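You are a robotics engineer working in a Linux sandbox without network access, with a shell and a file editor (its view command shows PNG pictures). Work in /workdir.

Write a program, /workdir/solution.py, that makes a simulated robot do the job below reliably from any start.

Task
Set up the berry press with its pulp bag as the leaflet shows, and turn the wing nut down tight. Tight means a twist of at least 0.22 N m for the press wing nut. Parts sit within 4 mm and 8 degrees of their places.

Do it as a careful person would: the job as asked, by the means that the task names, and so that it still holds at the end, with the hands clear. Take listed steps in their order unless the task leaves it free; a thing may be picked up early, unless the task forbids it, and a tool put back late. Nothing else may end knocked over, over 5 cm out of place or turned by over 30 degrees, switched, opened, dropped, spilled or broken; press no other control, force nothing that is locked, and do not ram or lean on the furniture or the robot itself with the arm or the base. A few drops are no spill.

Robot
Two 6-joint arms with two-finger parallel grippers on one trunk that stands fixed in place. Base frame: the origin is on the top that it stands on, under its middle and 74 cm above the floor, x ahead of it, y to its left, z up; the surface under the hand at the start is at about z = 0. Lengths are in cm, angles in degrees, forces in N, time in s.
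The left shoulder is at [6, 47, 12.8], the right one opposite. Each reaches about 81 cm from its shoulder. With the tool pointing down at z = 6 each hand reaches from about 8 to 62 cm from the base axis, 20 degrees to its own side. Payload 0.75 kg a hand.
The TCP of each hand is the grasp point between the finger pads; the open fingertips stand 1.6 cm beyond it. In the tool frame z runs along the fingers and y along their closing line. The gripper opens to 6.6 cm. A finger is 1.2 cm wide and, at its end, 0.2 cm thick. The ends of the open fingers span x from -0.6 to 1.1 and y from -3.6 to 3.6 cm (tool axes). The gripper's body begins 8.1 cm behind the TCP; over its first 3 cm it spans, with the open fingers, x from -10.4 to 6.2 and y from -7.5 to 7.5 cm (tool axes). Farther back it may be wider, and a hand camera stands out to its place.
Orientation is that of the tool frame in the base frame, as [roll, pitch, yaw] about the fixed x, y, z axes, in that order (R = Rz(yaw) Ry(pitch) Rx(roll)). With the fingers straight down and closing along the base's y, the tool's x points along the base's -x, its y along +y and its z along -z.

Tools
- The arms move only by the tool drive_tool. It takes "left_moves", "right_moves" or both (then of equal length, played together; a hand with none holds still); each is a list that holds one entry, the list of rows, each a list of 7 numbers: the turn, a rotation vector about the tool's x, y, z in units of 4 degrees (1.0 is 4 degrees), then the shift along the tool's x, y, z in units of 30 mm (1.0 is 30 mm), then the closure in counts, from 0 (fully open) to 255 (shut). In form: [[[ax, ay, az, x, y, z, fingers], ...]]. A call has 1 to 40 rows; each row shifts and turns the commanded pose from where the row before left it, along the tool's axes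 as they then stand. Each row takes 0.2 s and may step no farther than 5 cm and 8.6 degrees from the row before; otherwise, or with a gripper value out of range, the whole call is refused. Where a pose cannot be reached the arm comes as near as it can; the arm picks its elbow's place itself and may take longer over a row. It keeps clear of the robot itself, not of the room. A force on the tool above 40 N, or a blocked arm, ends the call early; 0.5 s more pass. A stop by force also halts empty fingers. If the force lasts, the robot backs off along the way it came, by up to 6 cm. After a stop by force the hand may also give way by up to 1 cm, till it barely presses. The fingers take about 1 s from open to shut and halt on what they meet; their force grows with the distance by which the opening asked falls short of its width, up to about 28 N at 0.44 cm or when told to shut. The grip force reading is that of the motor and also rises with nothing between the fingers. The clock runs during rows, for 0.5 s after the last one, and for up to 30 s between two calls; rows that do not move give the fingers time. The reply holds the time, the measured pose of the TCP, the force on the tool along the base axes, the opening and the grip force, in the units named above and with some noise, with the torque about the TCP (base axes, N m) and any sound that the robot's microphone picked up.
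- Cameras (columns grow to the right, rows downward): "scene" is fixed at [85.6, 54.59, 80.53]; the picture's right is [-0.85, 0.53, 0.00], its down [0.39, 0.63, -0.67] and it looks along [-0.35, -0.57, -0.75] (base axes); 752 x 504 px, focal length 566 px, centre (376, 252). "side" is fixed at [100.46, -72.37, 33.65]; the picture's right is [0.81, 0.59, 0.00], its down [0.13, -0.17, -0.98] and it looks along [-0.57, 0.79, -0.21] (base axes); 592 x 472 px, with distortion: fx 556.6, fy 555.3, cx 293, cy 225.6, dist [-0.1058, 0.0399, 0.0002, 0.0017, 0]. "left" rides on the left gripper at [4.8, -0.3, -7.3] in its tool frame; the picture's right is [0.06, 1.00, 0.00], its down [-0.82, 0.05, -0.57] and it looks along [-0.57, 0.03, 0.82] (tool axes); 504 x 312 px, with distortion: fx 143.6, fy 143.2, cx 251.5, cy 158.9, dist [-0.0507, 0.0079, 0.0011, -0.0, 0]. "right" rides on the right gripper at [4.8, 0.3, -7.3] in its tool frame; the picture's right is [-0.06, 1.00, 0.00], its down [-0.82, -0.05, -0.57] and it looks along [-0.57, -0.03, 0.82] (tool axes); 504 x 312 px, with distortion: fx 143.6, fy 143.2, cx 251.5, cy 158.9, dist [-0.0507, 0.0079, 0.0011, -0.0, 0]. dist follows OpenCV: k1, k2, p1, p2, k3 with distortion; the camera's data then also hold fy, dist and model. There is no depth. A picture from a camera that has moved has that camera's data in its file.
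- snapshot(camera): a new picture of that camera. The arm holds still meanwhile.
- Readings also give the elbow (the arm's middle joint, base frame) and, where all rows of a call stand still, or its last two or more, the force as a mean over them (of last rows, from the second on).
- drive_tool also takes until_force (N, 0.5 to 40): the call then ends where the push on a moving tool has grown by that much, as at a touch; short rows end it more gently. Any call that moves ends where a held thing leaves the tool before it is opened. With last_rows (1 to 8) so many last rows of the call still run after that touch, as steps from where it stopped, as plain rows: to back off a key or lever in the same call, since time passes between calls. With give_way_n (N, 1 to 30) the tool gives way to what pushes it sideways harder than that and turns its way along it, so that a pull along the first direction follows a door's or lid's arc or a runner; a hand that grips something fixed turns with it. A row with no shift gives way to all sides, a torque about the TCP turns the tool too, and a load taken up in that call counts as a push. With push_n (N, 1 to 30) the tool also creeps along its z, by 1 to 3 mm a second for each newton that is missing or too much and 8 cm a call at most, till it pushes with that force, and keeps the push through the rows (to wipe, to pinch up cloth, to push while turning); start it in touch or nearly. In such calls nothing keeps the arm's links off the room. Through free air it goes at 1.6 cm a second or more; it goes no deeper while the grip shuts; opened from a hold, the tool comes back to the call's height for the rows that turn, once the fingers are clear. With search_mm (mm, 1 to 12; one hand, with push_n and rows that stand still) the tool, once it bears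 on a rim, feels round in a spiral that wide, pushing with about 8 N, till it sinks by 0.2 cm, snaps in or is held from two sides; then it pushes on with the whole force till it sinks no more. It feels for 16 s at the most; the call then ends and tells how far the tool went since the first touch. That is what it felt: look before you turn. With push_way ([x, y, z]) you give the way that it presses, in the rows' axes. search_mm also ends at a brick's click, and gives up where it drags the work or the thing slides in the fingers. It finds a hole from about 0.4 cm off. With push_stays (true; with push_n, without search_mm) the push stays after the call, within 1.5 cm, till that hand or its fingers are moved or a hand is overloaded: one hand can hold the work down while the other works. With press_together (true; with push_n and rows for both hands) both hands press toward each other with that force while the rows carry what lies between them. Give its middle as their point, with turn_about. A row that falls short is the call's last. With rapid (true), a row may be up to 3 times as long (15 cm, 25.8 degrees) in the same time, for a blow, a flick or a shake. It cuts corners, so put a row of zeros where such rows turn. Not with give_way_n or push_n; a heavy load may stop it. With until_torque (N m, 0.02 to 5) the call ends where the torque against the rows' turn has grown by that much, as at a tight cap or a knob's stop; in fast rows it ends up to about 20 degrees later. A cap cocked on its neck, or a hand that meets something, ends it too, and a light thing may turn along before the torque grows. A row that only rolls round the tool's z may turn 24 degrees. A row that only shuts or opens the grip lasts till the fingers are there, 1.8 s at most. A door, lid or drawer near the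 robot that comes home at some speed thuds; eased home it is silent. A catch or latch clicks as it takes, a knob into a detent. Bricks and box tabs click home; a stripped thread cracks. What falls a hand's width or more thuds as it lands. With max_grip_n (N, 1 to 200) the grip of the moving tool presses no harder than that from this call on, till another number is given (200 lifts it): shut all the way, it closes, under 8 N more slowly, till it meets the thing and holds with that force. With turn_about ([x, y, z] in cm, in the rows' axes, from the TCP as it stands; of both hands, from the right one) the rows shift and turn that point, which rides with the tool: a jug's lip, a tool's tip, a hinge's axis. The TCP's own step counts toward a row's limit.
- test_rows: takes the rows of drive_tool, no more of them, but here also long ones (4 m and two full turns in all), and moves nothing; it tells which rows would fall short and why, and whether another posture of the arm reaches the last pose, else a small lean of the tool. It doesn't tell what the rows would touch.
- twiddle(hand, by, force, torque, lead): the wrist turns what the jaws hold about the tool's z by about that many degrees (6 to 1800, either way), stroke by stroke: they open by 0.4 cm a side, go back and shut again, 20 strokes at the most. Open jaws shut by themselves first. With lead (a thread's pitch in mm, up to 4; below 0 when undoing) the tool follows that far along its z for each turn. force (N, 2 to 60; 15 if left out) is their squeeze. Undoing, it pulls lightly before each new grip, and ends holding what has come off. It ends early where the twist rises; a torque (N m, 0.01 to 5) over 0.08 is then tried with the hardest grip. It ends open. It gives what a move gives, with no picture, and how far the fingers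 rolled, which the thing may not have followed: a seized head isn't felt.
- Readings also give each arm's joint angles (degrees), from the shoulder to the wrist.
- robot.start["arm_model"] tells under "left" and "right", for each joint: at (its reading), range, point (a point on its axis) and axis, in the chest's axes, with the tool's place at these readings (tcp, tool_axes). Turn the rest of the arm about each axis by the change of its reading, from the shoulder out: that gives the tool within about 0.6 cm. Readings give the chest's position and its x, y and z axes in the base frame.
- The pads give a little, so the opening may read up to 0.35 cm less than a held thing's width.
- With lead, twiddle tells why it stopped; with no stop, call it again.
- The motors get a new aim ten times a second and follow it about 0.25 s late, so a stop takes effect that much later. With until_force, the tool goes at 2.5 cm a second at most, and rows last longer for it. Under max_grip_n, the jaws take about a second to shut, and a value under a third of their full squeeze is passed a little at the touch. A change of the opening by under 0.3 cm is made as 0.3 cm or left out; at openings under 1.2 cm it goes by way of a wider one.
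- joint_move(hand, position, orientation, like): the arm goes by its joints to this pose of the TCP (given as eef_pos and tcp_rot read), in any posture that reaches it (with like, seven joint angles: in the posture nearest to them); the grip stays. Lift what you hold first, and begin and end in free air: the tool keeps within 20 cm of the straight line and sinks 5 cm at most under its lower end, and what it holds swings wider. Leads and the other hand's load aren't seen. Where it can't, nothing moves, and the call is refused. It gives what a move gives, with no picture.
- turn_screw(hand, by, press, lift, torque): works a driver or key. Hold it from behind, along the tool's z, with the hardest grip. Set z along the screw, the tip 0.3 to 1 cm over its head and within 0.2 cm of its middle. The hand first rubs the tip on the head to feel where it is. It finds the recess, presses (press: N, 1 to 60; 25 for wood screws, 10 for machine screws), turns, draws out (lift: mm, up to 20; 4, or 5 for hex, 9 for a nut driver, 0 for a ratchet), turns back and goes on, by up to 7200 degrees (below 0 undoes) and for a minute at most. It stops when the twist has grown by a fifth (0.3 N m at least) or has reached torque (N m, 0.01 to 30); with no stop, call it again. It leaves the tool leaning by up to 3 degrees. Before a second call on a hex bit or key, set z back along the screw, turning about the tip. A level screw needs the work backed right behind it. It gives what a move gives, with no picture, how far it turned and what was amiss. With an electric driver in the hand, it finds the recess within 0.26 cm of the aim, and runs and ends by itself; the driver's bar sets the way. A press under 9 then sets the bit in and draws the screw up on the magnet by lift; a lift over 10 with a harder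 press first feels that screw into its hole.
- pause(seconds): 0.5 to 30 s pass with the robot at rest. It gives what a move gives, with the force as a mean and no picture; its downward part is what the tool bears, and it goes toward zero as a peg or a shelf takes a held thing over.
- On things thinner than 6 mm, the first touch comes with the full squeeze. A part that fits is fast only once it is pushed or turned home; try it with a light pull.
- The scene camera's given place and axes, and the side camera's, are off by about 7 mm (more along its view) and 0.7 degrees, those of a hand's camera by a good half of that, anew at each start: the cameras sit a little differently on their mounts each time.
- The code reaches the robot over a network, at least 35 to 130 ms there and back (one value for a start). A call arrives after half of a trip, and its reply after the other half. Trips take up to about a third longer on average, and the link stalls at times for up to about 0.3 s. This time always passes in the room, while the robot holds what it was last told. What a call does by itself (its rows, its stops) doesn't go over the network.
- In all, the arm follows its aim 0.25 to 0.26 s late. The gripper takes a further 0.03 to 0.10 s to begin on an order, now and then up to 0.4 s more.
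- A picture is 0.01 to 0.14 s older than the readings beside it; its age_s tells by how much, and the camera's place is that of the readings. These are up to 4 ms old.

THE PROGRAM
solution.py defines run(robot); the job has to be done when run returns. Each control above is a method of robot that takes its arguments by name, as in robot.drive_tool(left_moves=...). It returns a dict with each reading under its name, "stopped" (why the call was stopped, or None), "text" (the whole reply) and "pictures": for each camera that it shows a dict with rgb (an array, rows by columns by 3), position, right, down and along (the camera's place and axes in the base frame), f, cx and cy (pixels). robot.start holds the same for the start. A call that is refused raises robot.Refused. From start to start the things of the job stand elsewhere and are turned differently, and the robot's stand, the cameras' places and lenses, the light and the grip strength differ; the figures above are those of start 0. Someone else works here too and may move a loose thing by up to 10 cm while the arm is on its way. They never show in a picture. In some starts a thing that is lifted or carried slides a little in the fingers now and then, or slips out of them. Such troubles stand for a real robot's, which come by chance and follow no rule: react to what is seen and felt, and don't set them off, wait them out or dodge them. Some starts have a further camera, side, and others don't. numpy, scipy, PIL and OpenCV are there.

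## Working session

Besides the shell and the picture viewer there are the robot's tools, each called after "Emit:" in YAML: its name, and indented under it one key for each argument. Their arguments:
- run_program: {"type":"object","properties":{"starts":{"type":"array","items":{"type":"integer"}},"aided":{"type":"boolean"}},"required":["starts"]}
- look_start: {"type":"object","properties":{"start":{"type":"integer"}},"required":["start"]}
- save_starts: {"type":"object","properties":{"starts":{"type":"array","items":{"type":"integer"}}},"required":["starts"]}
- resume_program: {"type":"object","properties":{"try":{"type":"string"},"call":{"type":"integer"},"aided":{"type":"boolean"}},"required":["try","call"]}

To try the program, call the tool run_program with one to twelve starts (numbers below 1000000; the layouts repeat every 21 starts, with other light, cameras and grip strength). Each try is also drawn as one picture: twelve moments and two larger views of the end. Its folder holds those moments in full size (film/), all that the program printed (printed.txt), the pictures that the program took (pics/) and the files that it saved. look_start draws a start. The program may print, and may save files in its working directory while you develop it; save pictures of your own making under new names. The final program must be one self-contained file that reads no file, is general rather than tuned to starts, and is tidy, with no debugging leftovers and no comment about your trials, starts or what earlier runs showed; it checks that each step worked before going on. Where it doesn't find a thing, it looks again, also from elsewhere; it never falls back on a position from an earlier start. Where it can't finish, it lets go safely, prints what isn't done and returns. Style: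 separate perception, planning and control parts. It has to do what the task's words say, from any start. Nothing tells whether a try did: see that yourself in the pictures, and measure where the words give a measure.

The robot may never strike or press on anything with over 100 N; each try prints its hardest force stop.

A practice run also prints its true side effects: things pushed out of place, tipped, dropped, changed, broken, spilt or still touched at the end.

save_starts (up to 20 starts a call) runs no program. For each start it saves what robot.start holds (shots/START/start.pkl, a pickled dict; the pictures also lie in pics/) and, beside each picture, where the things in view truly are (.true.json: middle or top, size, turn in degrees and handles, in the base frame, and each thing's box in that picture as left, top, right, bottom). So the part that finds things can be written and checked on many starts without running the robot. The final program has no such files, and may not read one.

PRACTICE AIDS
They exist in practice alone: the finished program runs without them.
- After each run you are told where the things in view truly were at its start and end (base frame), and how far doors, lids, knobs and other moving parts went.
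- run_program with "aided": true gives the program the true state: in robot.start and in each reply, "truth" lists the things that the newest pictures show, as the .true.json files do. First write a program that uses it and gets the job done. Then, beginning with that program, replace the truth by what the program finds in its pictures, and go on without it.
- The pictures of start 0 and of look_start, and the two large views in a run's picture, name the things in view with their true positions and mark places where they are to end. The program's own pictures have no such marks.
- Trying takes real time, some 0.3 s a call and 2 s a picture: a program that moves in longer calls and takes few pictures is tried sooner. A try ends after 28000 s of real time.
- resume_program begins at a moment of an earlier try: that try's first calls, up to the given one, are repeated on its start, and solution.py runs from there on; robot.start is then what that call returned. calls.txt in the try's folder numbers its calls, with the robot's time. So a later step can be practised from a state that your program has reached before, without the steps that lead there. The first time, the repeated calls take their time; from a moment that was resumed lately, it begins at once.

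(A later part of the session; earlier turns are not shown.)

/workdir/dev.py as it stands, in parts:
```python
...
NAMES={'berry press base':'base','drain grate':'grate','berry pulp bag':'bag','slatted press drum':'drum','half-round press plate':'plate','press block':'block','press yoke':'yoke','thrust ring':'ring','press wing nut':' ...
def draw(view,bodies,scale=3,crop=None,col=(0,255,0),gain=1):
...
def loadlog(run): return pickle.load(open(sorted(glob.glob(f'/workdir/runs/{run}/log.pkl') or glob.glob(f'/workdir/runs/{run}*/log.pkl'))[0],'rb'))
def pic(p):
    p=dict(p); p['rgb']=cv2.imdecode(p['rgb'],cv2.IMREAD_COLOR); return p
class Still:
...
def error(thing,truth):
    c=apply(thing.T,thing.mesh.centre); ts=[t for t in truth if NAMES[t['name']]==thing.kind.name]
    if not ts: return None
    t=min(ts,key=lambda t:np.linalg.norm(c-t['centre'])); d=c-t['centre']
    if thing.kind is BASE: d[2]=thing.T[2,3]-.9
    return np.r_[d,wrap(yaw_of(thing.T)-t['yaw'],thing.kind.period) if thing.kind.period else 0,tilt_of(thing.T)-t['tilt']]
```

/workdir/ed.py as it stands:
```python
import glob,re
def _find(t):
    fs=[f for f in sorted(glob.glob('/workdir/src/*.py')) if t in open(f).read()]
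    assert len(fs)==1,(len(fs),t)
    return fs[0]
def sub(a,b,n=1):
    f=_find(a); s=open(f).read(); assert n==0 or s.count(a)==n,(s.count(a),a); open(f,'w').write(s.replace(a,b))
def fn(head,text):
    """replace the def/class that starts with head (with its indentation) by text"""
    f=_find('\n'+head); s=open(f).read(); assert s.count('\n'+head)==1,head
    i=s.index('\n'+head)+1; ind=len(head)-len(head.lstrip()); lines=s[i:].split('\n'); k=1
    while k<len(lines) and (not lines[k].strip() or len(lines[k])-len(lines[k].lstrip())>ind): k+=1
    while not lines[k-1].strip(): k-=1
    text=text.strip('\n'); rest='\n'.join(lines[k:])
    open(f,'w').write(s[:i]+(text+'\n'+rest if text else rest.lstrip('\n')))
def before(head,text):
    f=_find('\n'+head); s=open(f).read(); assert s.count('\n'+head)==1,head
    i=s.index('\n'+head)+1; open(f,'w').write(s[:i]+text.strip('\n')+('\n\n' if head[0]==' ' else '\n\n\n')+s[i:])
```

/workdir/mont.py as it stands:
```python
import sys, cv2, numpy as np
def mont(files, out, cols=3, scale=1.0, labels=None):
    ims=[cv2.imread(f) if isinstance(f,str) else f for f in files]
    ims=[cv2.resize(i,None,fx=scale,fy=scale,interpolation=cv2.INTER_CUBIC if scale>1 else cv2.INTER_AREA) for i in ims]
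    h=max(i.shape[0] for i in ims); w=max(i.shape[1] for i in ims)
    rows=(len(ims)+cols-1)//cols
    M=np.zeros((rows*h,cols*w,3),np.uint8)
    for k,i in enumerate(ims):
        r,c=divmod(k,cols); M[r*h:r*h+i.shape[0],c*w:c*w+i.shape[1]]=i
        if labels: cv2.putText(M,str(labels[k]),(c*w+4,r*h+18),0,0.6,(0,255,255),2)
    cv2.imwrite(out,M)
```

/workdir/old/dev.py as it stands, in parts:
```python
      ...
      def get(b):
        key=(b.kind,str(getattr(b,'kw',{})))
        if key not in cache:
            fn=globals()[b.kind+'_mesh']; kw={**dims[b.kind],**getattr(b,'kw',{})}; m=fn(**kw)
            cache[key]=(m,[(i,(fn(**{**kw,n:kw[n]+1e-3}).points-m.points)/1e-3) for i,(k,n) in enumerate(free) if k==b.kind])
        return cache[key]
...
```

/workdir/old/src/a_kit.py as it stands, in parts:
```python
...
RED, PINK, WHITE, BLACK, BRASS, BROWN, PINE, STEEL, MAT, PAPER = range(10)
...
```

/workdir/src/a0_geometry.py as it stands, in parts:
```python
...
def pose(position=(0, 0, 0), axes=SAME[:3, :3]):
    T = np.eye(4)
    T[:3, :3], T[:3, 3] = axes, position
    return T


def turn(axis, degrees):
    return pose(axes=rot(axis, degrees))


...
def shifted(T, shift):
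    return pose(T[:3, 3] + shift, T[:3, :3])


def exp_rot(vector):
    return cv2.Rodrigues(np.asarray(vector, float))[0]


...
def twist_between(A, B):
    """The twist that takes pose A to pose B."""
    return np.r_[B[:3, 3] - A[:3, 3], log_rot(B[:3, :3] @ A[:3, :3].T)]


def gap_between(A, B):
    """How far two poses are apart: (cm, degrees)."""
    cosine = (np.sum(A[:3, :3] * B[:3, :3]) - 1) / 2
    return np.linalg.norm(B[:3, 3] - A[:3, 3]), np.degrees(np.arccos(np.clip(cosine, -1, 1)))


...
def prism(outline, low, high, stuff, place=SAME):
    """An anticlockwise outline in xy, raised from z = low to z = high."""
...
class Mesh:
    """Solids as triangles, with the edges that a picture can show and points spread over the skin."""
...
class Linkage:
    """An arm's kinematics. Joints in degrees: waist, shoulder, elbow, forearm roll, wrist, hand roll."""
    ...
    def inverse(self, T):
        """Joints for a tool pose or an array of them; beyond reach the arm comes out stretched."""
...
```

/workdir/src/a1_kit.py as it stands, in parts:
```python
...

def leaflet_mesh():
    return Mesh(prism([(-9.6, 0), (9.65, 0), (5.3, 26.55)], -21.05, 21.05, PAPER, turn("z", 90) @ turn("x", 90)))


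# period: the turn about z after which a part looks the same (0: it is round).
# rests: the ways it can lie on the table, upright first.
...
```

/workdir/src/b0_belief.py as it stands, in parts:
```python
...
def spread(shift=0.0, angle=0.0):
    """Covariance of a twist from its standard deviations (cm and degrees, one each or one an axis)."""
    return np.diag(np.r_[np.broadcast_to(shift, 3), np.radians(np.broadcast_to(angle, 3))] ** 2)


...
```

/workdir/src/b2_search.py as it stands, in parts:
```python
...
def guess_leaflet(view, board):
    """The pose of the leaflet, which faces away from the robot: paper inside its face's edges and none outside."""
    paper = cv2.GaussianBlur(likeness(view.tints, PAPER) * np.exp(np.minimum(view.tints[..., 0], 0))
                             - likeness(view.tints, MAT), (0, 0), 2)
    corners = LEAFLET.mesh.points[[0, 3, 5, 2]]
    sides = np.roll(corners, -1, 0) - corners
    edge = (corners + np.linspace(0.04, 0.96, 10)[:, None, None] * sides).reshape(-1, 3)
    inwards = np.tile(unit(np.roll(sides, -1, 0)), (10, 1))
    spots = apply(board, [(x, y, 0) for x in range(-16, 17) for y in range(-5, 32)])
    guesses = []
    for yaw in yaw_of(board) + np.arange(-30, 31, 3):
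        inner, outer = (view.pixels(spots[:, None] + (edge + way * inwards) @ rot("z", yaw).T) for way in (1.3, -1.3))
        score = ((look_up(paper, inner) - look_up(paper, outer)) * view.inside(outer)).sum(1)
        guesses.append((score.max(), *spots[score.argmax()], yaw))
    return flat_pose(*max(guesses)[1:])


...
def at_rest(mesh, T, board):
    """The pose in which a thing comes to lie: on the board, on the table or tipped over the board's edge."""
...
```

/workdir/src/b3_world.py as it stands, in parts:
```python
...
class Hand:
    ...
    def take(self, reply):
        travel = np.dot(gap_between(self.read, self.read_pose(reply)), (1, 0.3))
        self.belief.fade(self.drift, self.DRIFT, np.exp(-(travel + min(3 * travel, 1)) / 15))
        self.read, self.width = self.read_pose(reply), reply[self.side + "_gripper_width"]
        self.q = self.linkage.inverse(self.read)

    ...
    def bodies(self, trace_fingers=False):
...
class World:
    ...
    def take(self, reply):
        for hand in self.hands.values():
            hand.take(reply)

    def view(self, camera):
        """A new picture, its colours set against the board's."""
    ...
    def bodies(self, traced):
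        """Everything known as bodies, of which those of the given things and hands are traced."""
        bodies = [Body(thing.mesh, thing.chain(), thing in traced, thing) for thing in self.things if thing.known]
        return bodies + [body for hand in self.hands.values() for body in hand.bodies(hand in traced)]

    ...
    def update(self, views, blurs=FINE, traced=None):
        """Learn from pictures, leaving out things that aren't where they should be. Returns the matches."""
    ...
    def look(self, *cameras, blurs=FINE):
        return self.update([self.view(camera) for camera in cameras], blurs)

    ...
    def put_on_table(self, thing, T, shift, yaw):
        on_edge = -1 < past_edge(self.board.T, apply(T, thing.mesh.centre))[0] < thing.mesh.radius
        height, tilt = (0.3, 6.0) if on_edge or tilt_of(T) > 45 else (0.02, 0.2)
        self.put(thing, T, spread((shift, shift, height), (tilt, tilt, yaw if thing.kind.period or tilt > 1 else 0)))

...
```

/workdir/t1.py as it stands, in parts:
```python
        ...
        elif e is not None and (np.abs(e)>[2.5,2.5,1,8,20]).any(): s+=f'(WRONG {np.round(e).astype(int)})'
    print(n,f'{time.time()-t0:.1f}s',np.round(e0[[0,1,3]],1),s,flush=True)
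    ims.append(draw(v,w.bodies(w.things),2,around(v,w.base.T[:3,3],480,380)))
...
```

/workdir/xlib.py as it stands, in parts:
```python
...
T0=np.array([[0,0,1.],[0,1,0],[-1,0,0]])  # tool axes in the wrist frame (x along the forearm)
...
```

View /workdir/tmp/a.png

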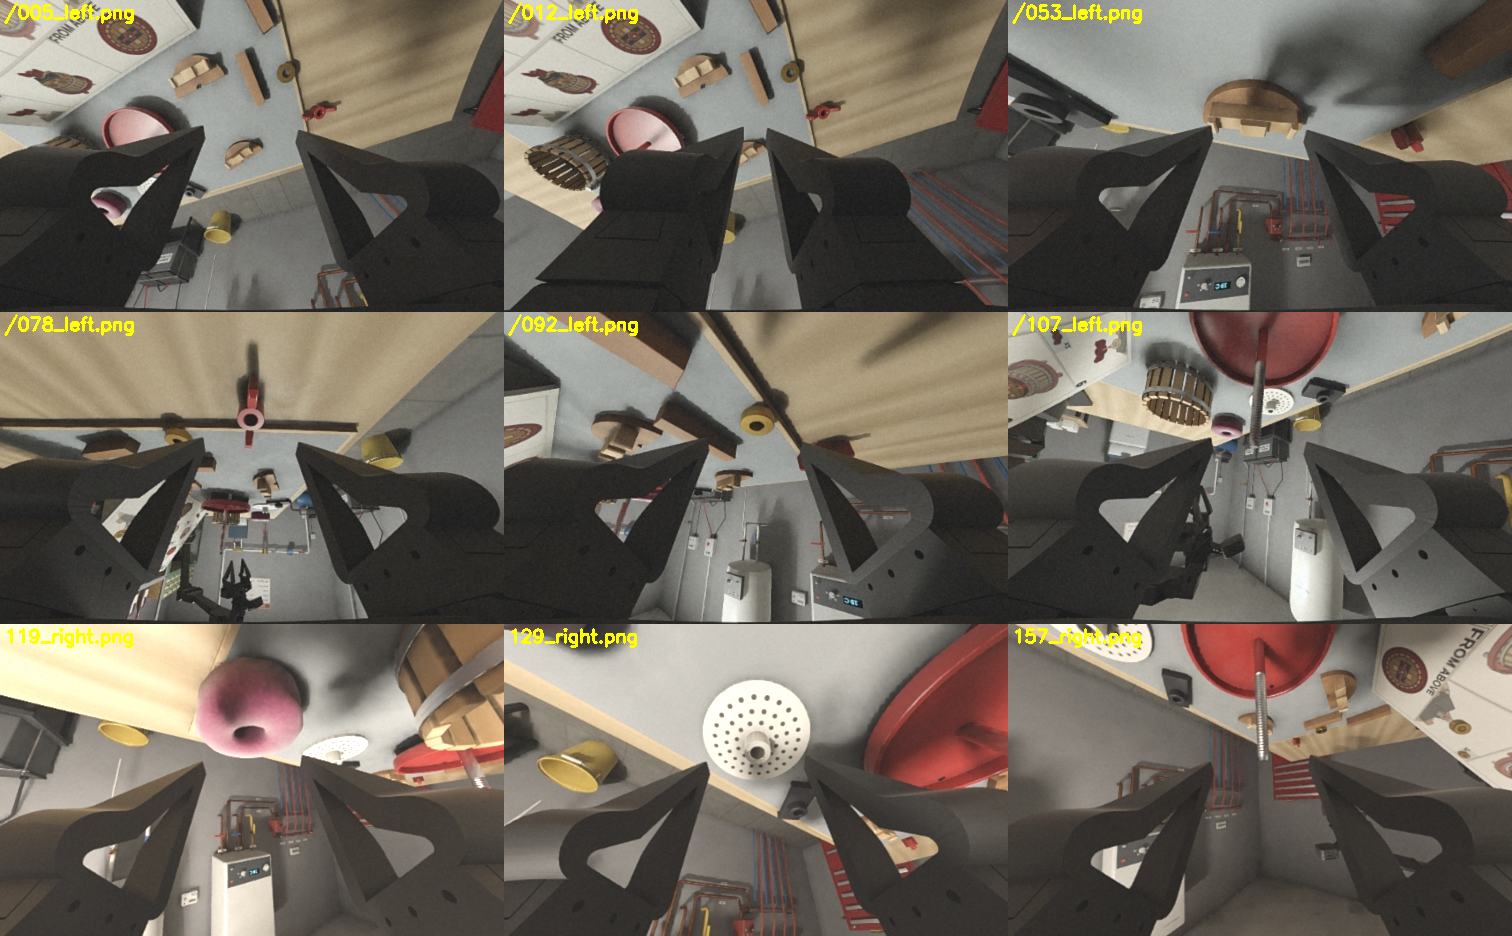

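```bash
cd /workdir && python - <<'E'
from ed import *
fn('def leaflet_mesh():','''
def leaflet_mesh():
    sheet = [(-9.6, 0), (-9.5, 0), (5.4, 26.55), (5.3, 26.55)]
    return Mesh(prism(sheet, -21.05, 21.05, PAPER, turn("z", 90) @ turn("x", 90)))
''')
sub("LEAFLET.mesh.points[[0, 3, 5, 2]]","LEAFLET.mesh.points[[0, 4, 7, 3]]")
E
cat >> dev.py <<'E'
class Replay:
    """steps through a log; .pics(w) yields (index,camera) after feeding the replies to w"""
    def __init__(s,run):
        s.log=loadlog(run); s.start=dict(s.log[0][2]); s.start['pictures']={c:pic(p) for c,p in s.start['pictures'].items()}; s.now=dict(s.start['pictures'])
    def snapshot(s,camera): return {'pictures':s.now}
    def pics(s,w):
        for i,(name,k,d) in enumerate(s.log):
            if name in('start','note'): continue
            if name=='snapshot': c=k['camera']; s.now[c]=pic(d['pictures'][c]); yield i,c
            elif 'left_eef_pos' in d: w.take(d)
def tw(T): t=twist_between(SAME,T); return np.r_[t[:3],np.degrees(t[3:])]
def sd(w,u): t=np.sqrt(np.diag(w.belief.P)[u.slot]); return np.r_[t[:3],np.degrees(t[3:])]
def put_truth(w,truth,noise=.3):
    used=set()
    for t in w.things:
        for k,u in enumerate(truth):
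            if NAMES[u['name']]==t.kind.name and k not in used:
                used.add(k); R=rot('z',u['yaw']); T=pose(np.array(u['centre'])-R@t.mesh.centre,R)
                if t is w.board: T[2,3]=.9; w.put(t,T,spread((2,2,0),(0,0,2)))
                else: w.put_on_table(t,at_rest(t.mesh,T,w.board.T),1.5,8)
                break
E
cat > t3.py <<'E'
from dev import *
r=Replay(sys.argv[1]); n=int(sys.argv[1].split('start')[1]); truth=Still(n%21).truth
w=World(r); put_truth(w,truth)
m=w.look('scene','side',blurs=COARSE); print({t.kind.name:round(v,2) for t,v in m.items()})
ims=[];first={}
for i,c in r.pics(w):
    if c not in w.hands: continue
    h=w.hands[c]; t0=time.time(); v=w.view(c); T0=v.T.copy(); first[c]=first.get(c,0)+1
    m=w.update([v],COARSE if first[c]<3 else MEDIUM,w.things+([h] if first[c]<6 else []))
    print(i,c,f'{time.time()-t0:.1f}s','jump',np.round(gap_between(T0,v.T),2),'mount',h.mount.T[:3,3],' '.join(f'{(t.kind.name[:3] if t is not h else "FIN")}{x:.2f}' for t,x in m.items()))
    ims.append(draw(v,w.bodies(w.things+[h]),2))
for t in w.things: print(t.kind.name,error(t,truth),sd(w,t.place))
for h in w.hands.values():
    for e in h.errors: print(h.side,tw(e.T),sd(w,e))
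mont([ims[k] for k in eval(sys.argv[2])],'tmp/a.png',2)
E
export OMP_NUM_THREADS=1 OPENBLAS_NUM_THREADS=1; python t3.py 008_start0 "(0,5,19,36)"
```

```text
{'board': 0.56, 'base': 0.75, 'leaflet': 0.73, 'bag': 0.57, 'grate': 0.76, 'drum': 0.61, 'nut': 0.62, 'ring': 0.75, 'plate': 0.74, 'block': 0.63, 'yoke': 0.74}
5 left 0.1s jump [0.57 1.61] mount [ 4.73 -0.31 -6.91] boa0.46 bas0.54 lea0.81 dru0.33 nut0.63 rin0.77 pla0.67 pla0.71 blo0.85 blo0.82 yok0.74 FIN0.37
8 left 0.1s jump [0.   0.03] mount [ 4.72 -0.32 -6.88] boa0.48 bas0.56 lea0.81 dru0.38 nut0.62 rin0.76 pla0.66 pla0.72 blo0.85 blo0.80 FIN0.35
11 left 0.1s jump [0.   0.01] mount [ 4.71 -0.34 -6.88] boa0.52 bas0.53 lea0.83 dru0.48 nut0.63 rin0.77 pla0.66 pla0.71 blo0.86 blo0.82 FIN0.31
14 left 0.2s jump [0.01 0.02] mount [ 4.71 -0.34 -6.88] boa0.51 bas0.55 lea0.83 dru0.57 nut0.62 rin0.76 pla0.65 pla0.73 blo0.85 blo0.81 FIN0.21
17 left 0.1s jump [0.   0.01] mount [ 4.72 -0.34 -6.89] boa0.45 bas0.54 lea0.83 dru0.33 nut0.60 rin0.76 pla0.66 pla0.73 blo0.85 blo0.84 yok0.75 FIN0.38
21 right 0.1s jump [0.54 2.13] mount [ 4.87  0.23 -7.01] boa0.32 bas0.54 lea0.69 bag0.69 gra0.77 dru0.68 pla0.68 blo0.78 yok0.70 FIN0.48
24 right 0.2s jump [0.01 0.02] mount [ 4.87  0.22 -6.98] boa0.28 bas0.58 lea0.74 bag0.68 gra0.61 dru0.60 pla0.69 blo0.78 yok0.69 FIN0.49
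27 right 0.1s jump [0.02 0.06] mount [ 4.88  0.23 -6.96] boa0.20 bas0.57 lea0.75 bag0.72 gra0.48 dru0.51 pla0.65 blo0.76 yok0.59 FIN0.53
30 right 0.1s jump [0.03 0.04] mount [ 4.88  0.24 -6.95] boa0.32 bas0.55 lea0.78 bag0.70 gra0.70 dru0.67 pla0.67 blo0.74 FIN0.54
33 right 0.2s jump [0.02 0.01] mount [ 4.88  0.24 -6.96] boa0.28 bas0.57 lea0.77 bag0.69 gra0.61 dru0.59 pla0.67 blo0.80 yok0.73 FIN0.49
38 left 0.1s jump [0.26 1.25] mount [ 4.72 -0.34 -6.88] bas0.68 lea0.35 dru0.56 pla0.68 blo0.76 blo0.42
41 left 0.1s jump [0.11 0.16] mount [ 4.72 -0.34 -6.89] boa0.24 bas0.73 lea0.62 dru0.58 pla0.72 blo0.77 blo0.56
46 left 0.1s jump [0.14 0.17] mount [ 4.72 -0.34 -6.89] boa0.35 bas0.72 bag0.62 gra0.68 dru0.62 pla0.63 pla0.62 yok0.69
50 left 0.1s jump [0.3  0.15] mount [ 4.72 -0.34 -6.89] boa0.48 nut0.56 pla0.61 blo0.72 yok0.37
54 left 0.1s jump [0.29 0.47] mount [ 4.72 -0.34 -6.9 ] boa0.41 nut0.49 pla0.61 blo0.28 yok0.66
58 left 0.1s jump [0.08 0.13] mount [ 4.72 -0.34 -6.9 ] boa0.34 bas0.55 lea0.62 bag0.77 gra0.73 pla0.76 pla0.63 yok0.74
62 left 0.0s jump [0.04 0.03] mount [ 4.72 -0.34 -6.9 ] boa0.58 nut0.60 rin0.66 pla0.38 blo0.60
66 left 0.0s jump [0.05 0.05] mount [ 4.72 -0.34 -6.9 ] boa0.49 nut0.67 pla0.69 blo0.69 yok0.43
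70 left 0.0s jump [0.06 0.14] mount [ 4.72 -0.34 -6.9 ] boa0.41 nut0.64 rin0.72 pla0.62 yok0.65
74 left 0.1s jump [0.02 0.09] mount [ 4.72 -0.34 -6.9 ] boa0.42 bas0.66 lea0.72 bag0.73 gra0.64 dru0.53 nut0.68 rin0.53 pla0.61 pla0.63 blo0.64 blo0.51 yok0.68
78 left 0.1s jump [0.05 0.1 ] mount [ 4.72 -0.34 -6.9 ] boa0.42 bas0.37 dru0.12 nut0.62 rin0.74 pla0.71 pla0.12 blo0.44
82 left 0.1s jump [0.04 0.06] mount [ 4.72 -0.34 -6.9 ] boa0.60 nut0.61 rin0.59 pla0.55 pla0.62 blo0.53 blo0.73
86 left 0.1s jump [0.03 0.08] mount [ 4.72 -0.34 -6.9 ] boa0.52 lea0.60 nut0.34 rin0.75 pla0.58 pla0.74 blo0.53 blo0.60 yok0.65
91 left 0.1s jump [0.08 0.17] mount [ 4.72 -0.34 -6.9 ] boa0.33 bas0.73 lea0.48 bag0.73 gra0.72 dru0.50 pla0.70 yok0.69
95 left 0.1s jump [0.08 0.29] mount [ 4.72 -0.34 -6.9 ] boa0.25 bas0.72 lea0.63 bag0.77 gra0.55 dru0.60 pla0.56 yok0.73
99 left 0.1s jump [0.06 0.12] mount [ 4.72 -0.34 -6.9 ] boa0.32 bas0.75 lea0.57 bag0.62 gra0.68 dru0.59 pla0.68 yok0.69
105 right 0.1s jump [0.16 0.17] mount [ 4.88  0.24 -6.95] boa0.41 bas0.92 bag0.67 gra0.63 dru0.52
109 right 0.1s jump [0.09 0.13] mount [ 4.88  0.24 -6.96] boa0.26 bas0.69 bag0.44 gra0.51 dru0.54 pla0.65 yok0.73
113 right 0.1s jump [0.06 0.2 ] mount [ 4.88  0.24 -6.96] boa0.37 bas0.45 bag0.43 gra0.57 dru0.59 pla0.55 yok0.60
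117 right 0.1s jump [0.12 0.11] mount [ 4.88  0.24 -6.96] boa0.33 bas0.61 gra0.69 yok0.55
121 right 0.1s jump [0.05 0.19] mount [ 4.88  0.24 -6.96] boa0.29 bas0.64 gra0.49 blo0.48 yok0.63
125 right 0.1s jump [0.05 0.1 ] mount [ 4.88  0.24 -6.96] boa0.27 bas0.48 gra0.58 pla0.70 yok0.55
129 right 0.1s jump [0.04 0.09] mount [ 4.88  0.24 -6.96] boa0.30 bas0.72 lea0.51 bag0.52 gra0.54 dru0.58 pla0.69 yok0.72
133 right 0.1s jump [0.06 0.16] mount [ 4.88  0.24 -6.96] boa0.29 bas0.72 lea0.54 bag0.59 gra0.64 dru0.55 pla0.73 pla0.51 blo0.65 yok0.65
138 right 0.1s jump [0.18 0.12] mount [ 4.88  0.24 -6.96] boa0.29 bas0.66 lea0.73 gra0.58 nut0.32 pla0.68 pla0.64 blo0.72 blo0.73 yok0.69
142 right 0.1s jump [0.1  0.11] mount [ 4.88  0.24 -6.96] boa0.26 bas0.69 lea0.72 gra0.74 nut0.39 rin0.75 pla0.70 pla0.64 blo0.74 blo0.75 yok0.64
board [-0.01 -0.12 -0.04  0.13  0.  ] [0.06 0.06 0.   0.   0.   0.08]
base [-0.05 -0.12  0.01  0.    0.12] [0.06 0.06 0.01 0.05 0.06 0.  ]
leaflet [ 1.99 -0.24  0.06  0.11  0.27] [0.06 0.06 0.01 0.05 0.08 0.08]
bag [-0.04 -0.08  0.01  0.    0.17] [0.09 0.07 0.01 0.15 0.15 0.  ]
grate [ 0.01 -0.11 -0.01  0.    0.39] [0.07 0.07 0.01 0.11 0.11 0.  ]
drum [-0.   -0.13 -0.05  0.    0.15] [0.08 0.06 0.01 0.08 0.08 0.  ]
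nut [-0.03 -0.08 -0.04  0.32 -0.24] [0.06 0.07 0.01 0.18 0.33 0.2 ]
ring [-0.04 -0.08  0.    0.    0.05] [0.06 0.06 0.01 0.18 0.18 0.  ]
plate [-0.02 -0.07 -0.03  0.25  0.16] [0.06 0.06 0.01 0.1  0.13 0.11]
plate [-0.01 -0.07 -0.   -0.2   0.08] [0.06 0.07 0.01 0.09 0.12 0.11]
block [-0.03 -0.11 -0.02  0.21  0.09] [0.06 0.06 0.01 0.18 0.13 0.16]
block [-0.01 -0.13 -0.02  0.39  0.17] [0.06 0.06 0.01 0.18 0.15 0.23]
yoke [ 0.06 -0.19 -0.07 -0.27  0.11] [0.06 0.08 0.01 0.16 0.14 0.22]
left [-0.01  0.   -0.01 -0.01 -0.    0.32] [0.04 0.04 0.04 0.07 0.08 0.13]
left [-0.    0.    0.   -0.01 -0.12  0.  ] [0.04 0.04 0.04 0.06 0.16 0.07]
left [ 0.    0.   -0.   -0.01  0.01 -0.01] [0.03 0.04 0.03 0.08 0.15 0.06]
left [ 0.    0.01  0.   -1.    0.   -0.01] [0.03 0.03 0.03 0.12 0.08 0.06]
left [-0.02  0.01 -0.   -0.    0.11 -0.02] [0.04 0.03 0.03 0.08 0.1  0.06]
left [-0.01  0.03 -0.81  0.27 -0.11 -1.49] [0.03 0.03 0.08 0.13 0.15 0.2 ]
right [-0.01  0.   -0.01 -0.03 -0.   -0.24] [0.04 0.04 0.04 0.07 0.08 0.15]
right [ 0.    0.    0.    0.02 -0.02 -0.01] [0.04 0.04 0.04 0.06 0.17 0.07]
right [-0.01  0.   -0.    0.01 -0.14  0.02] [0.04 0.04 0.04 0.08 0.2  0.07]
right [-0.01  0.01 -0.01  0.79  0.    0.02] [0.04 0.03 0.03 0.13 0.08 0.06]
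right [-0.    0.01 -0.01 -0.    0.34  0.03] [0.04 0.03 0.03 0.08 0.12 0.07]
right [ 0.21 -0.18 -0.09 -0.03  0.05 -2.31] [0.08 0.12 0.08 0.15 0.18 0.18]Traceback (most recent call last):
  File "/workdir/t3.py", line 15, in <module>
    mont([ims[k] for k in eval(sys.argv[2])],'tmp/a.png',2)
          ~~~^^^
IndexError: list index out of range
```

View /workdir/tmp/a.png

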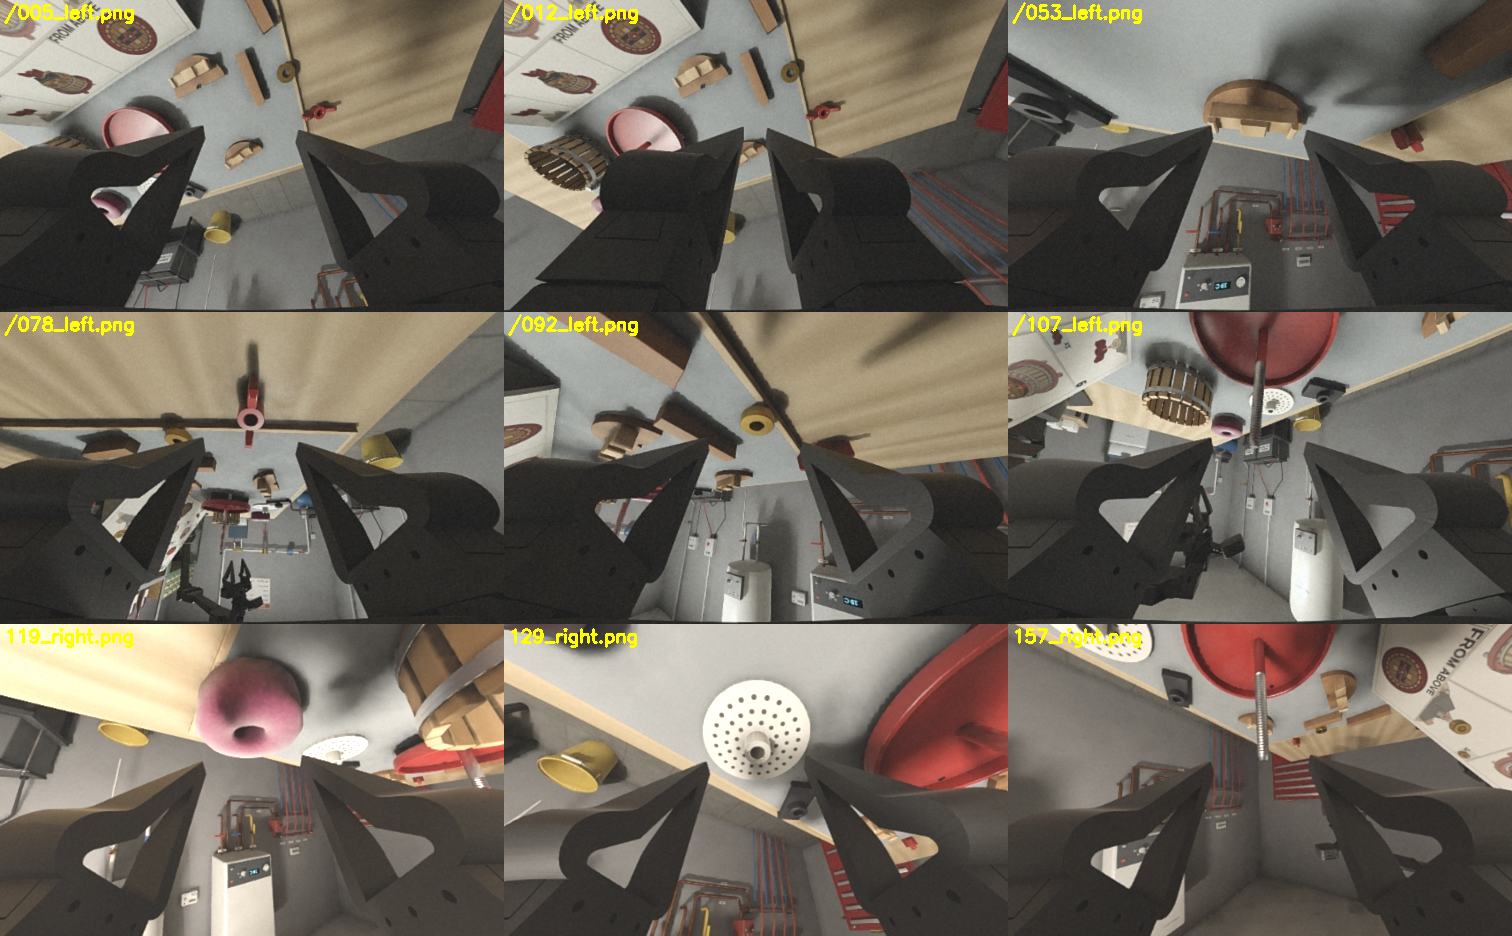

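```bash
cd /workdir && export OMP_NUM_THREADS=1 OPENBLAS_NUM_THREADS=1; sed -i 's/ims.append(draw(v,w.bodies(w.things+\[h\]),2))/ims.append(draw(v,w.bodies(w.things+[h]),2,(60,60,384,250),gain=2))/' t3.py; python t3.py 008_start0 "(0,3,5,8)" >/dev/null
```

```text
(no output)
```

View /workdir/tmp/a.png

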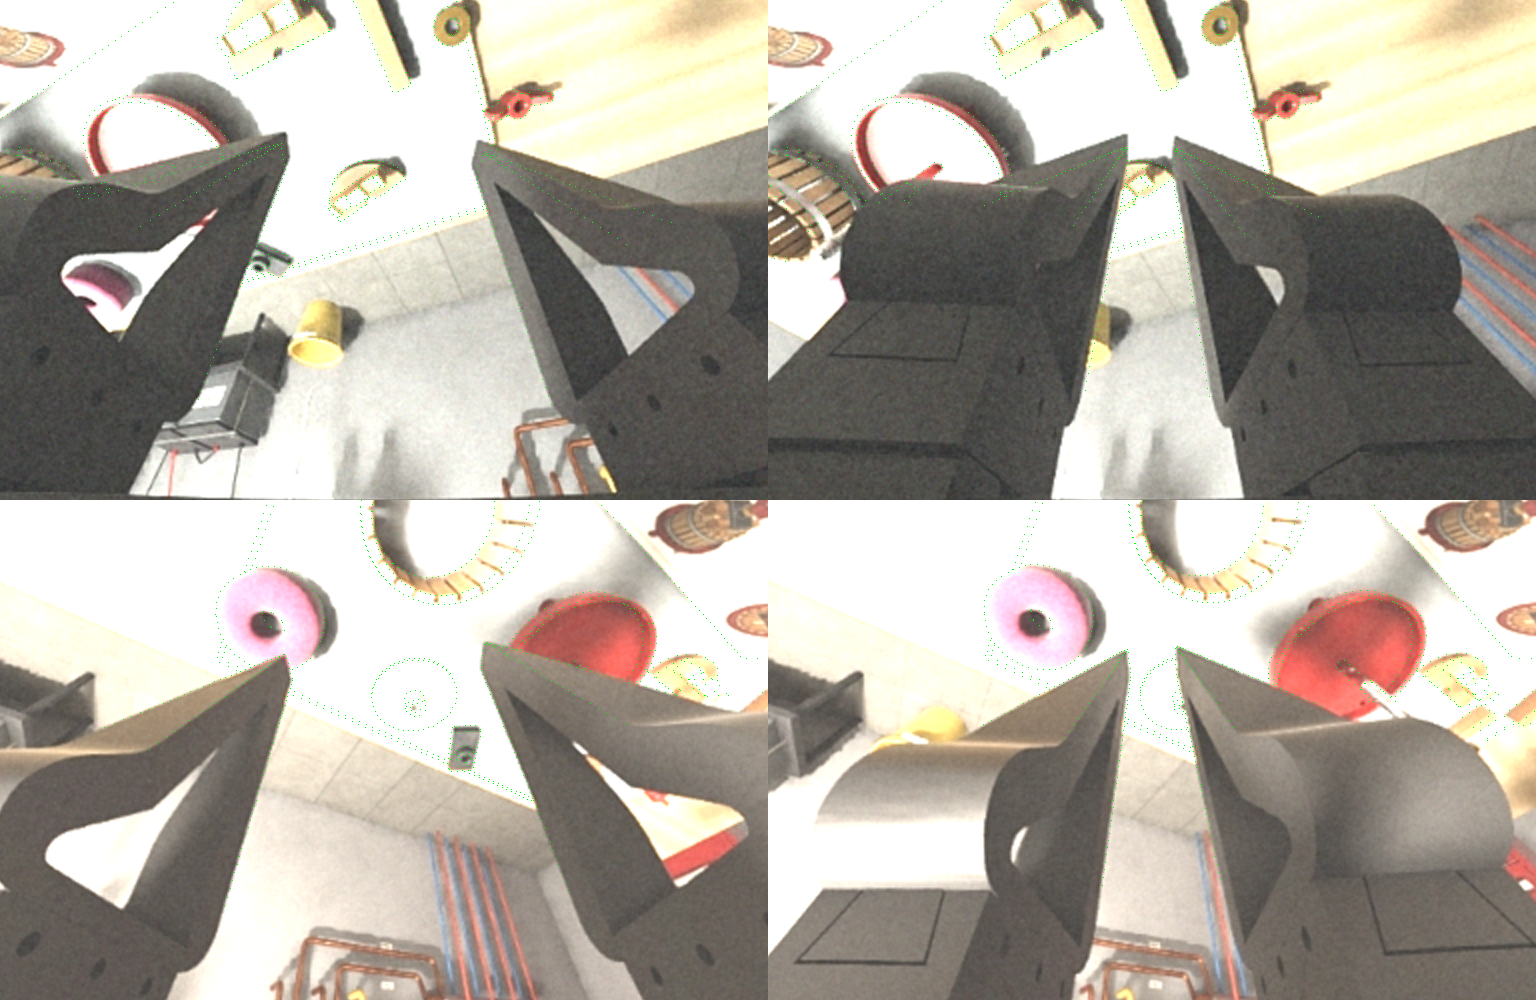

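```bash
cd /workdir && cat old/ex2.py old/ex3.py && python - <<'E'
from dev import *
for run in ('006_start0','007_start21'):
    L=loadlog(run); print(run,len(L))
    for e in L[:9]: print('  ',e[0],str(e[1])[:150], str(e[2])[:200] if e[0]=='note' else '')
print(L[5][2]['text'] if 'text' in L[5][2] else L[4][2]['text'])
E
```

```text
def run(robot):
    L=Arm(robot,'left'); R=Arm(robot,'right')
    for a in (L,R): a.p=a.p+[0,0,0.7]; a.R=DOWN.copy()
    jgo(R,[40,-35,22],down(0))
    jgo(L,[42,24,24],down(-30))
    for g in (0,64,128,192,0):
        L.go(L.p,g=g,hold=3); robot.note('fingers',side='left',g=g); robot.snapshot(camera='left')
    jgo(R,[42,-24,24],down(30))
    for g in (0,64,128,192,0):
        R.go(R.p,g=g,hold=3); robot.note('fingers',side='right',g=g); robot.snapshot(camera='right')
    jgo(L,[36,20,25],down(-60))
    jgo(L,[36,20,22],down(-180))
    for p in ([32,11,9],[31,6,15.5]):
        jgo(L,[p[0],p[1],20],down(-180)); jgo(L,p,down(-180)); robot.snapshot(camera='left')
    jgo(L,[36,20,22],down(-180))
    for az,th,d in [(-90,0,4),(0,0,4),(13,35,4),(-77,35,6),(-167,20,4)]: view(L,[52.3,15.6,3.5],az,th,d)
    for az,th,d in [(-8,0,4),(-8,35,4),(-8,60,3),(-98,30,5),(-50,50,3)]: view(L,[50.6,34.9,3],az,th,d)
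    for az,th,d in [(-8,0,3.5),(-40,35,5)]: view(L,[41.1,31.1,2],az,th,d)
    jgo(L,[40,30,22],lean(-40,30))
    view(L,[40.2,-1.3,6],-54,40,14,up=20)
    view(L,[40.2,-1.3,7],-74,60,10,up=20)
    view(L,[40.2,-1.3,17],-54,50,6,up=20)
    view(L,[40.2,-1.3,16],-54,80,3,up=20)
    jgo(L,[40,30,22],lean(-40,30))
    for az,th,d in [(30,0,4),(30,40,6),(30,60,8)]: view(R,[51,-31.5,5],az,th,d)
    for az,th,d in [(40,10,5),(40,40,6)]: view(R,[53.1,-13.5,3],az,th,d)
    for az,th,d in [(30,30,5),(100,45,5)]: view(R,[57.2,-2.7,3],az,th,d)
    for az,th,d in [(40,0,6),(40,35,10)]: view(R,[35.6,-22.1,8],az,th,d,up=18)
    jgo(R,[40,-25,24],lean(40,30))
    view(R,[40.2,-1.3,6],54,40,14,up=20)
    view(R,[40.2,-1.3,17],54,50,6,up=20)
    robot.snapshot(camera='side')
def run(robot):
    rng=np.random.default_rng(int(robot.start['pictures']['scene']['f']))
    L=Arm(robot,'left'); R=Arm(robot,'right')
    for a in (L,R): a.p=a.p+[0,0,0.8]; a.R=DOWN.copy()
    jgo(R,[35,-45,28],down(0)); jgo(L,[35,45,28],down(0))
    robot.snapshot(camera='scene')
    for a,s in ((R,-1),(L,1)):
        jgo(a,[45,s*30,24],lean(-s*30,20))
        n=0
        while n<32:
            p=np.array([rng.uniform(38,60),s*rng.uniform(-2,32),rng.uniform(13,26)])
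            if n%2: p[:2]=np.array([40.2,-1.3])+rng.normal(0,2,2); p[2]=rng.uniform(23,26)
            if np.hypot(p[0]-40,p[1]+1)<16 and p[2]<23: continue
            az=np.degrees(np.arctan2(p[1]-s*47,p[0]-6))+rng.uniform(-60,60); th=rng.uniform(0,55)
            Rm=lean(az,th); w=p-20*Rm[:,2]; q=ik(a.side,p,Rm)
            if q is None or w[0]<26 or q[2]<20 or q[4]>120 or q[4]<15: continue
            jgo(a,[a.p[0],a.p[1],max(a.p[2],23)],a.R) if a.p[2]<23 else None
            if p[2]<23 and not jgo(a,[p[0],p[1],23],Rm): continue
            if jgo(a,p,Rm,hold=1): robot.note('cmd',side=a.side,p=a.p,R=a.R); robot.snapshot(camera=a.side); n+=1
        jgo(a,[a.p[0],a.p[1],max(a.p[2],23)],a.R)
        jgo(a,[42,s*24,24],lean(-s*30,0))
        for g in (0,64,128,192,230,255,0):
            a.go(a.p,g=g,hold=3); robot.note('fingers',side=a.side,g=g); robot.snapshot(camera=a.side)
        jgo(a,[35,s*45,28],down(0))
006_start0 300
   start {} 
   drive_tool {'right_moves': [[[1.0995417781219116e-16, 1.9582908680336344e-15, 9.979450907156595e-17, -0.5060883810146374, -0.7997058321288778, -0.210466043903254 
   drive_tool {'left_moves': [[[-6.155063389325168e-16, 2.4516850519419873e-15, 5.464888178783185e-16, -0.47458400800538075, 0.8091550291895745, -0.1295263863357737 
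   snapshot {'camera': 'scene'} 
   drive_tool {'right_moves': [[[-0.15288069549377972, -0.6981194514787864, -1.0994222120028132, -0.6137334218801983, 0.5638807815066091, 0.21126558738968862, 0.0], 
   drive_tool {'right_moves': [[[-0.41663460494708293, 0.29712684911619786, -1.4231760249793772, -0.7381969947976837, 0.44597126131149284, 0.008096756660810774, 0.0 
   note cmd {'side': 'right', 'p': array([ 48.43, -16.88,  25.7 ]), 'R': array([[-0.37, -0.92,  0.09],
       [-0.9 ,  0.38,  0.22],
       [-0.24, -0.  , -0.97]])}
   snapshot {'camera': 'right'} 
   drive_tool {'right_moves': [[[0.17197828760478193, 0.2342616157302987, 1.0721890428744665, -0.5392011177157694, 0.7033657109426708, 0.21312786658060545, 0.0], [0 
007_start21 346
   start {} 
   drive_tool {'left_moves': [[[0.0, 0.0, 0.0, 0.0016620554650350165, 0.9523081418822205, 0.01165842761757613, 0.0], [0.0, 0.0, 0.0, 0.0016620554650350165, 0.952308 
   joint_move {'hand': 'right', 'position': [42.0, -12.0, 26.0], 'orientation': [-180.0, 40.00000000000003, -130.0]} 
   drive_tool {'right_moves': [[[-0.14241536627835422, 0.01948929578184251, -0.16819139231302477, -0.5287767130632205, 0.597643678203056, 0.2880453446961288, 0.0],  
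   drive_tool {'right_moves': [[[4.278745734143389e-16, -2.015567858849834e-16, 9.995547213844396e-16, 0.6427876096865405, -1.7740983895171188e-15, 0.76604444311897 
   note start {'p': array([40., -2., 24.]), 'R': array([[-0.46, -0.8 ,  0.39],
       [-0.61,  0.6 ,  0.51],
       [-0.64,  0.  , -0.77]]), 'qc': array([52.91, 15.  , 76.73,  0.08, 48.27, -0.13]), 'q': array([52.9
   drive_tool {'right_moves': [[[0.0, 0.0, 0.0, -0.04285250731243579, 1.0668477958016099e-19, -0.05106962954126502, 0.0]]]} 
   note z {'p': array([40. , -2. , 24.2]), 'R': array([[-0.46, -0.8 ,  0.39],
       [-0.61,  0.6 ,  0.51],
       [-0.64,  0.  , -0.77]]), 'qc': array([52.91, 14.99, 76.37,  0.08, 48.65, -0.13]), 'q': array([5
   drive_tool {'right_moves': [[[0.0, 0.0, 0.0, -0.04285250731243579, 1.0668477958016099e-19, -0.05106962954126502, 0.0]]]} 
time_s: 6.4
left_eef_pos: [35.69, 41.93, 24.1]
left_tcp_rot: [179.8, -1.5, 179.9]
left_force: [7.2, -2.1, 3.0]
left_moment: [-0.01, 0.0, 0.11]
left_gripper_width: 6.61
left_finger_force: 0.0
left_joint angles: [9.6, -10.0, 0.0, 98.7, 0.1, 92.8, 9.5]
left_elbow: [6.6, 46.88, 43.41]
right_eef_pos: [40.01, -2.16, 23.43]
right_tcp_rot: [-179.6, 39.1, -126.9]
right_force: [1.6, 1.6, 3.9]
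right_moment: [-0.12, 0.09, 0.02]
right_gripper_width: 6.61
right_finger_force: 0.0
right_joint angles: [52.9, 15.4, 0.0, 76.8, -0.3, 48.7, 0.0]
right_elbow: [14.29, -36.11, 40.1]
right joints allow a turn about the tool's z of: [170.0, -170.0]
chest position: [0.0, -0.0, 12.8]
chest axes: [[1.0, 0.0, 0.0], [0.0, 1.0, 0.0], [0.0, 0.0, 1.0]]
```

```bash
cd /workdir && export OMP_NUM_THREADS=1 OPENBLAS_NUM_THREADS=1; cat > t4.py <<'E'
from dev import *
from scipy.optimize import least_squares
D=[]
for g,run in enumerate(('006_start0','006_start21','006_start42')):
    L=loadlog(run)
    for i,e in enumerate(L):
        if e[0]=='note' and e[1]=='cmd':
            side=e[2]['side']; lk=Linkage([6,47 if side=='left' else -47,12.8]); T=pose(e[2]['p'],e[2]['R']); r=L[i-1][2]
            M=pose(r[side+'_eef_pos'],Rotation.from_euler('xyz',r[side+'_tcp_rot'],degrees=True).as_matrix())
            P=T.copy()
            for row in L[i-1][1][side+'_moves'][0][::-1]: P=P@inv(pose(np.array(row[3:6])*3,exp_rot(np.radians(row[:3])*4)))
            D.append((g*2+(side=='left'),lk,T,lk.inverse(M),lk.inverse(T)-lk.inverse(P)))
def feats(q):
    s,c=np.sin(np.radians(q)),np.cos(np.radians(q)); p=np.radians(q[1]+q[2]-90)
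    up=(6*c[1]+30*s[1])/30; fore=np.cos(p); hand=np.cos(p)*c[4]-np.sin(p)*s[4]*c[3]
    return up,fore,hand,np.cos(p)*s[4]*s[3],np.cos(p)*c[4]*c[3]-np.sin(p)*s[4]
for g in range(6):
    E=[d for d in D if d[0]==g]
    def res(x):
        out=[]
        for _,lk,T,qm,dq in E:
            e=qm-lk.inverse(shifted(T,x[:3])); u,f,h,r,w=feats(qm)
            sag=np.array([0,x[3]*u+x[4]*f+x[5]*h,x[6]*f+x[7]*h,x[8]*r,x[9]*w,0])
            out.append((e-sag+x[10:16]*np.sign(dq))*(np.abs(dq)>3))
        return np.r_[np.ravel(out),x[:3]*.05]
    s=least_squares(res,np.zeros(16)); print(g,s.x[:3],s.x[3:10],s.x[10:],s.fun[:-3].reshape(-1,6).std(0))
E
python t4.py
```

```text
0 [ 0.24 -0.32  0.2 ] [ 0.88  0.48  0.46  0.52 -0.17 -0.64  0.6 ] [-0.19  0.71  0.44  0.15  0.09  0.32] [0.23 0.11 0.19 0.18 0.15 0.22]
1 [ 0.22  0.13 -0.2 ] [ 0.71  0.54  0.31  0.67 -0.2  -0.67  0.75] [-0.16  0.77  0.42  0.12  0.12  0.37] [0.13 0.14 0.31 0.16 0.23 0.18]
2 [ 0.5  -0.13 -0.  ] [ 1.23 -0.54  0.79  1.36 -0.38 -0.39  0.62] [-0.19  0.79  0.51  0.26  0.07  0.46] [0.29 0.19 0.32 0.14 0.24 0.25]
3 [ 0.03 -0.1  -0.31] [ 1.84 -0.47  0.87  1.08 -0.85 -0.59  0.6 ] [0.03 0.95 0.62 0.22 0.17 0.44] [0.16 0.24 0.43 0.19 0.32 0.31]
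4 [ 0.35 -0.07 -0.06] [ 0.45  0.26  0.2   0.97 -0.09 -0.39  0.32] [-0.11  0.5   0.48  0.23  0.17  0.4 ] [0.19 0.13 0.27 0.13 0.26 0.19]
5 [-0.02  0.06  0.16] [ 0.73  0.99 -0.24  0.49  0.35 -0.4   0.13] [0.16 0.74 0.46 0.17 0.12 0.3 ] [0.11 0.13 0.25 0.2  0.22 0.18]
```

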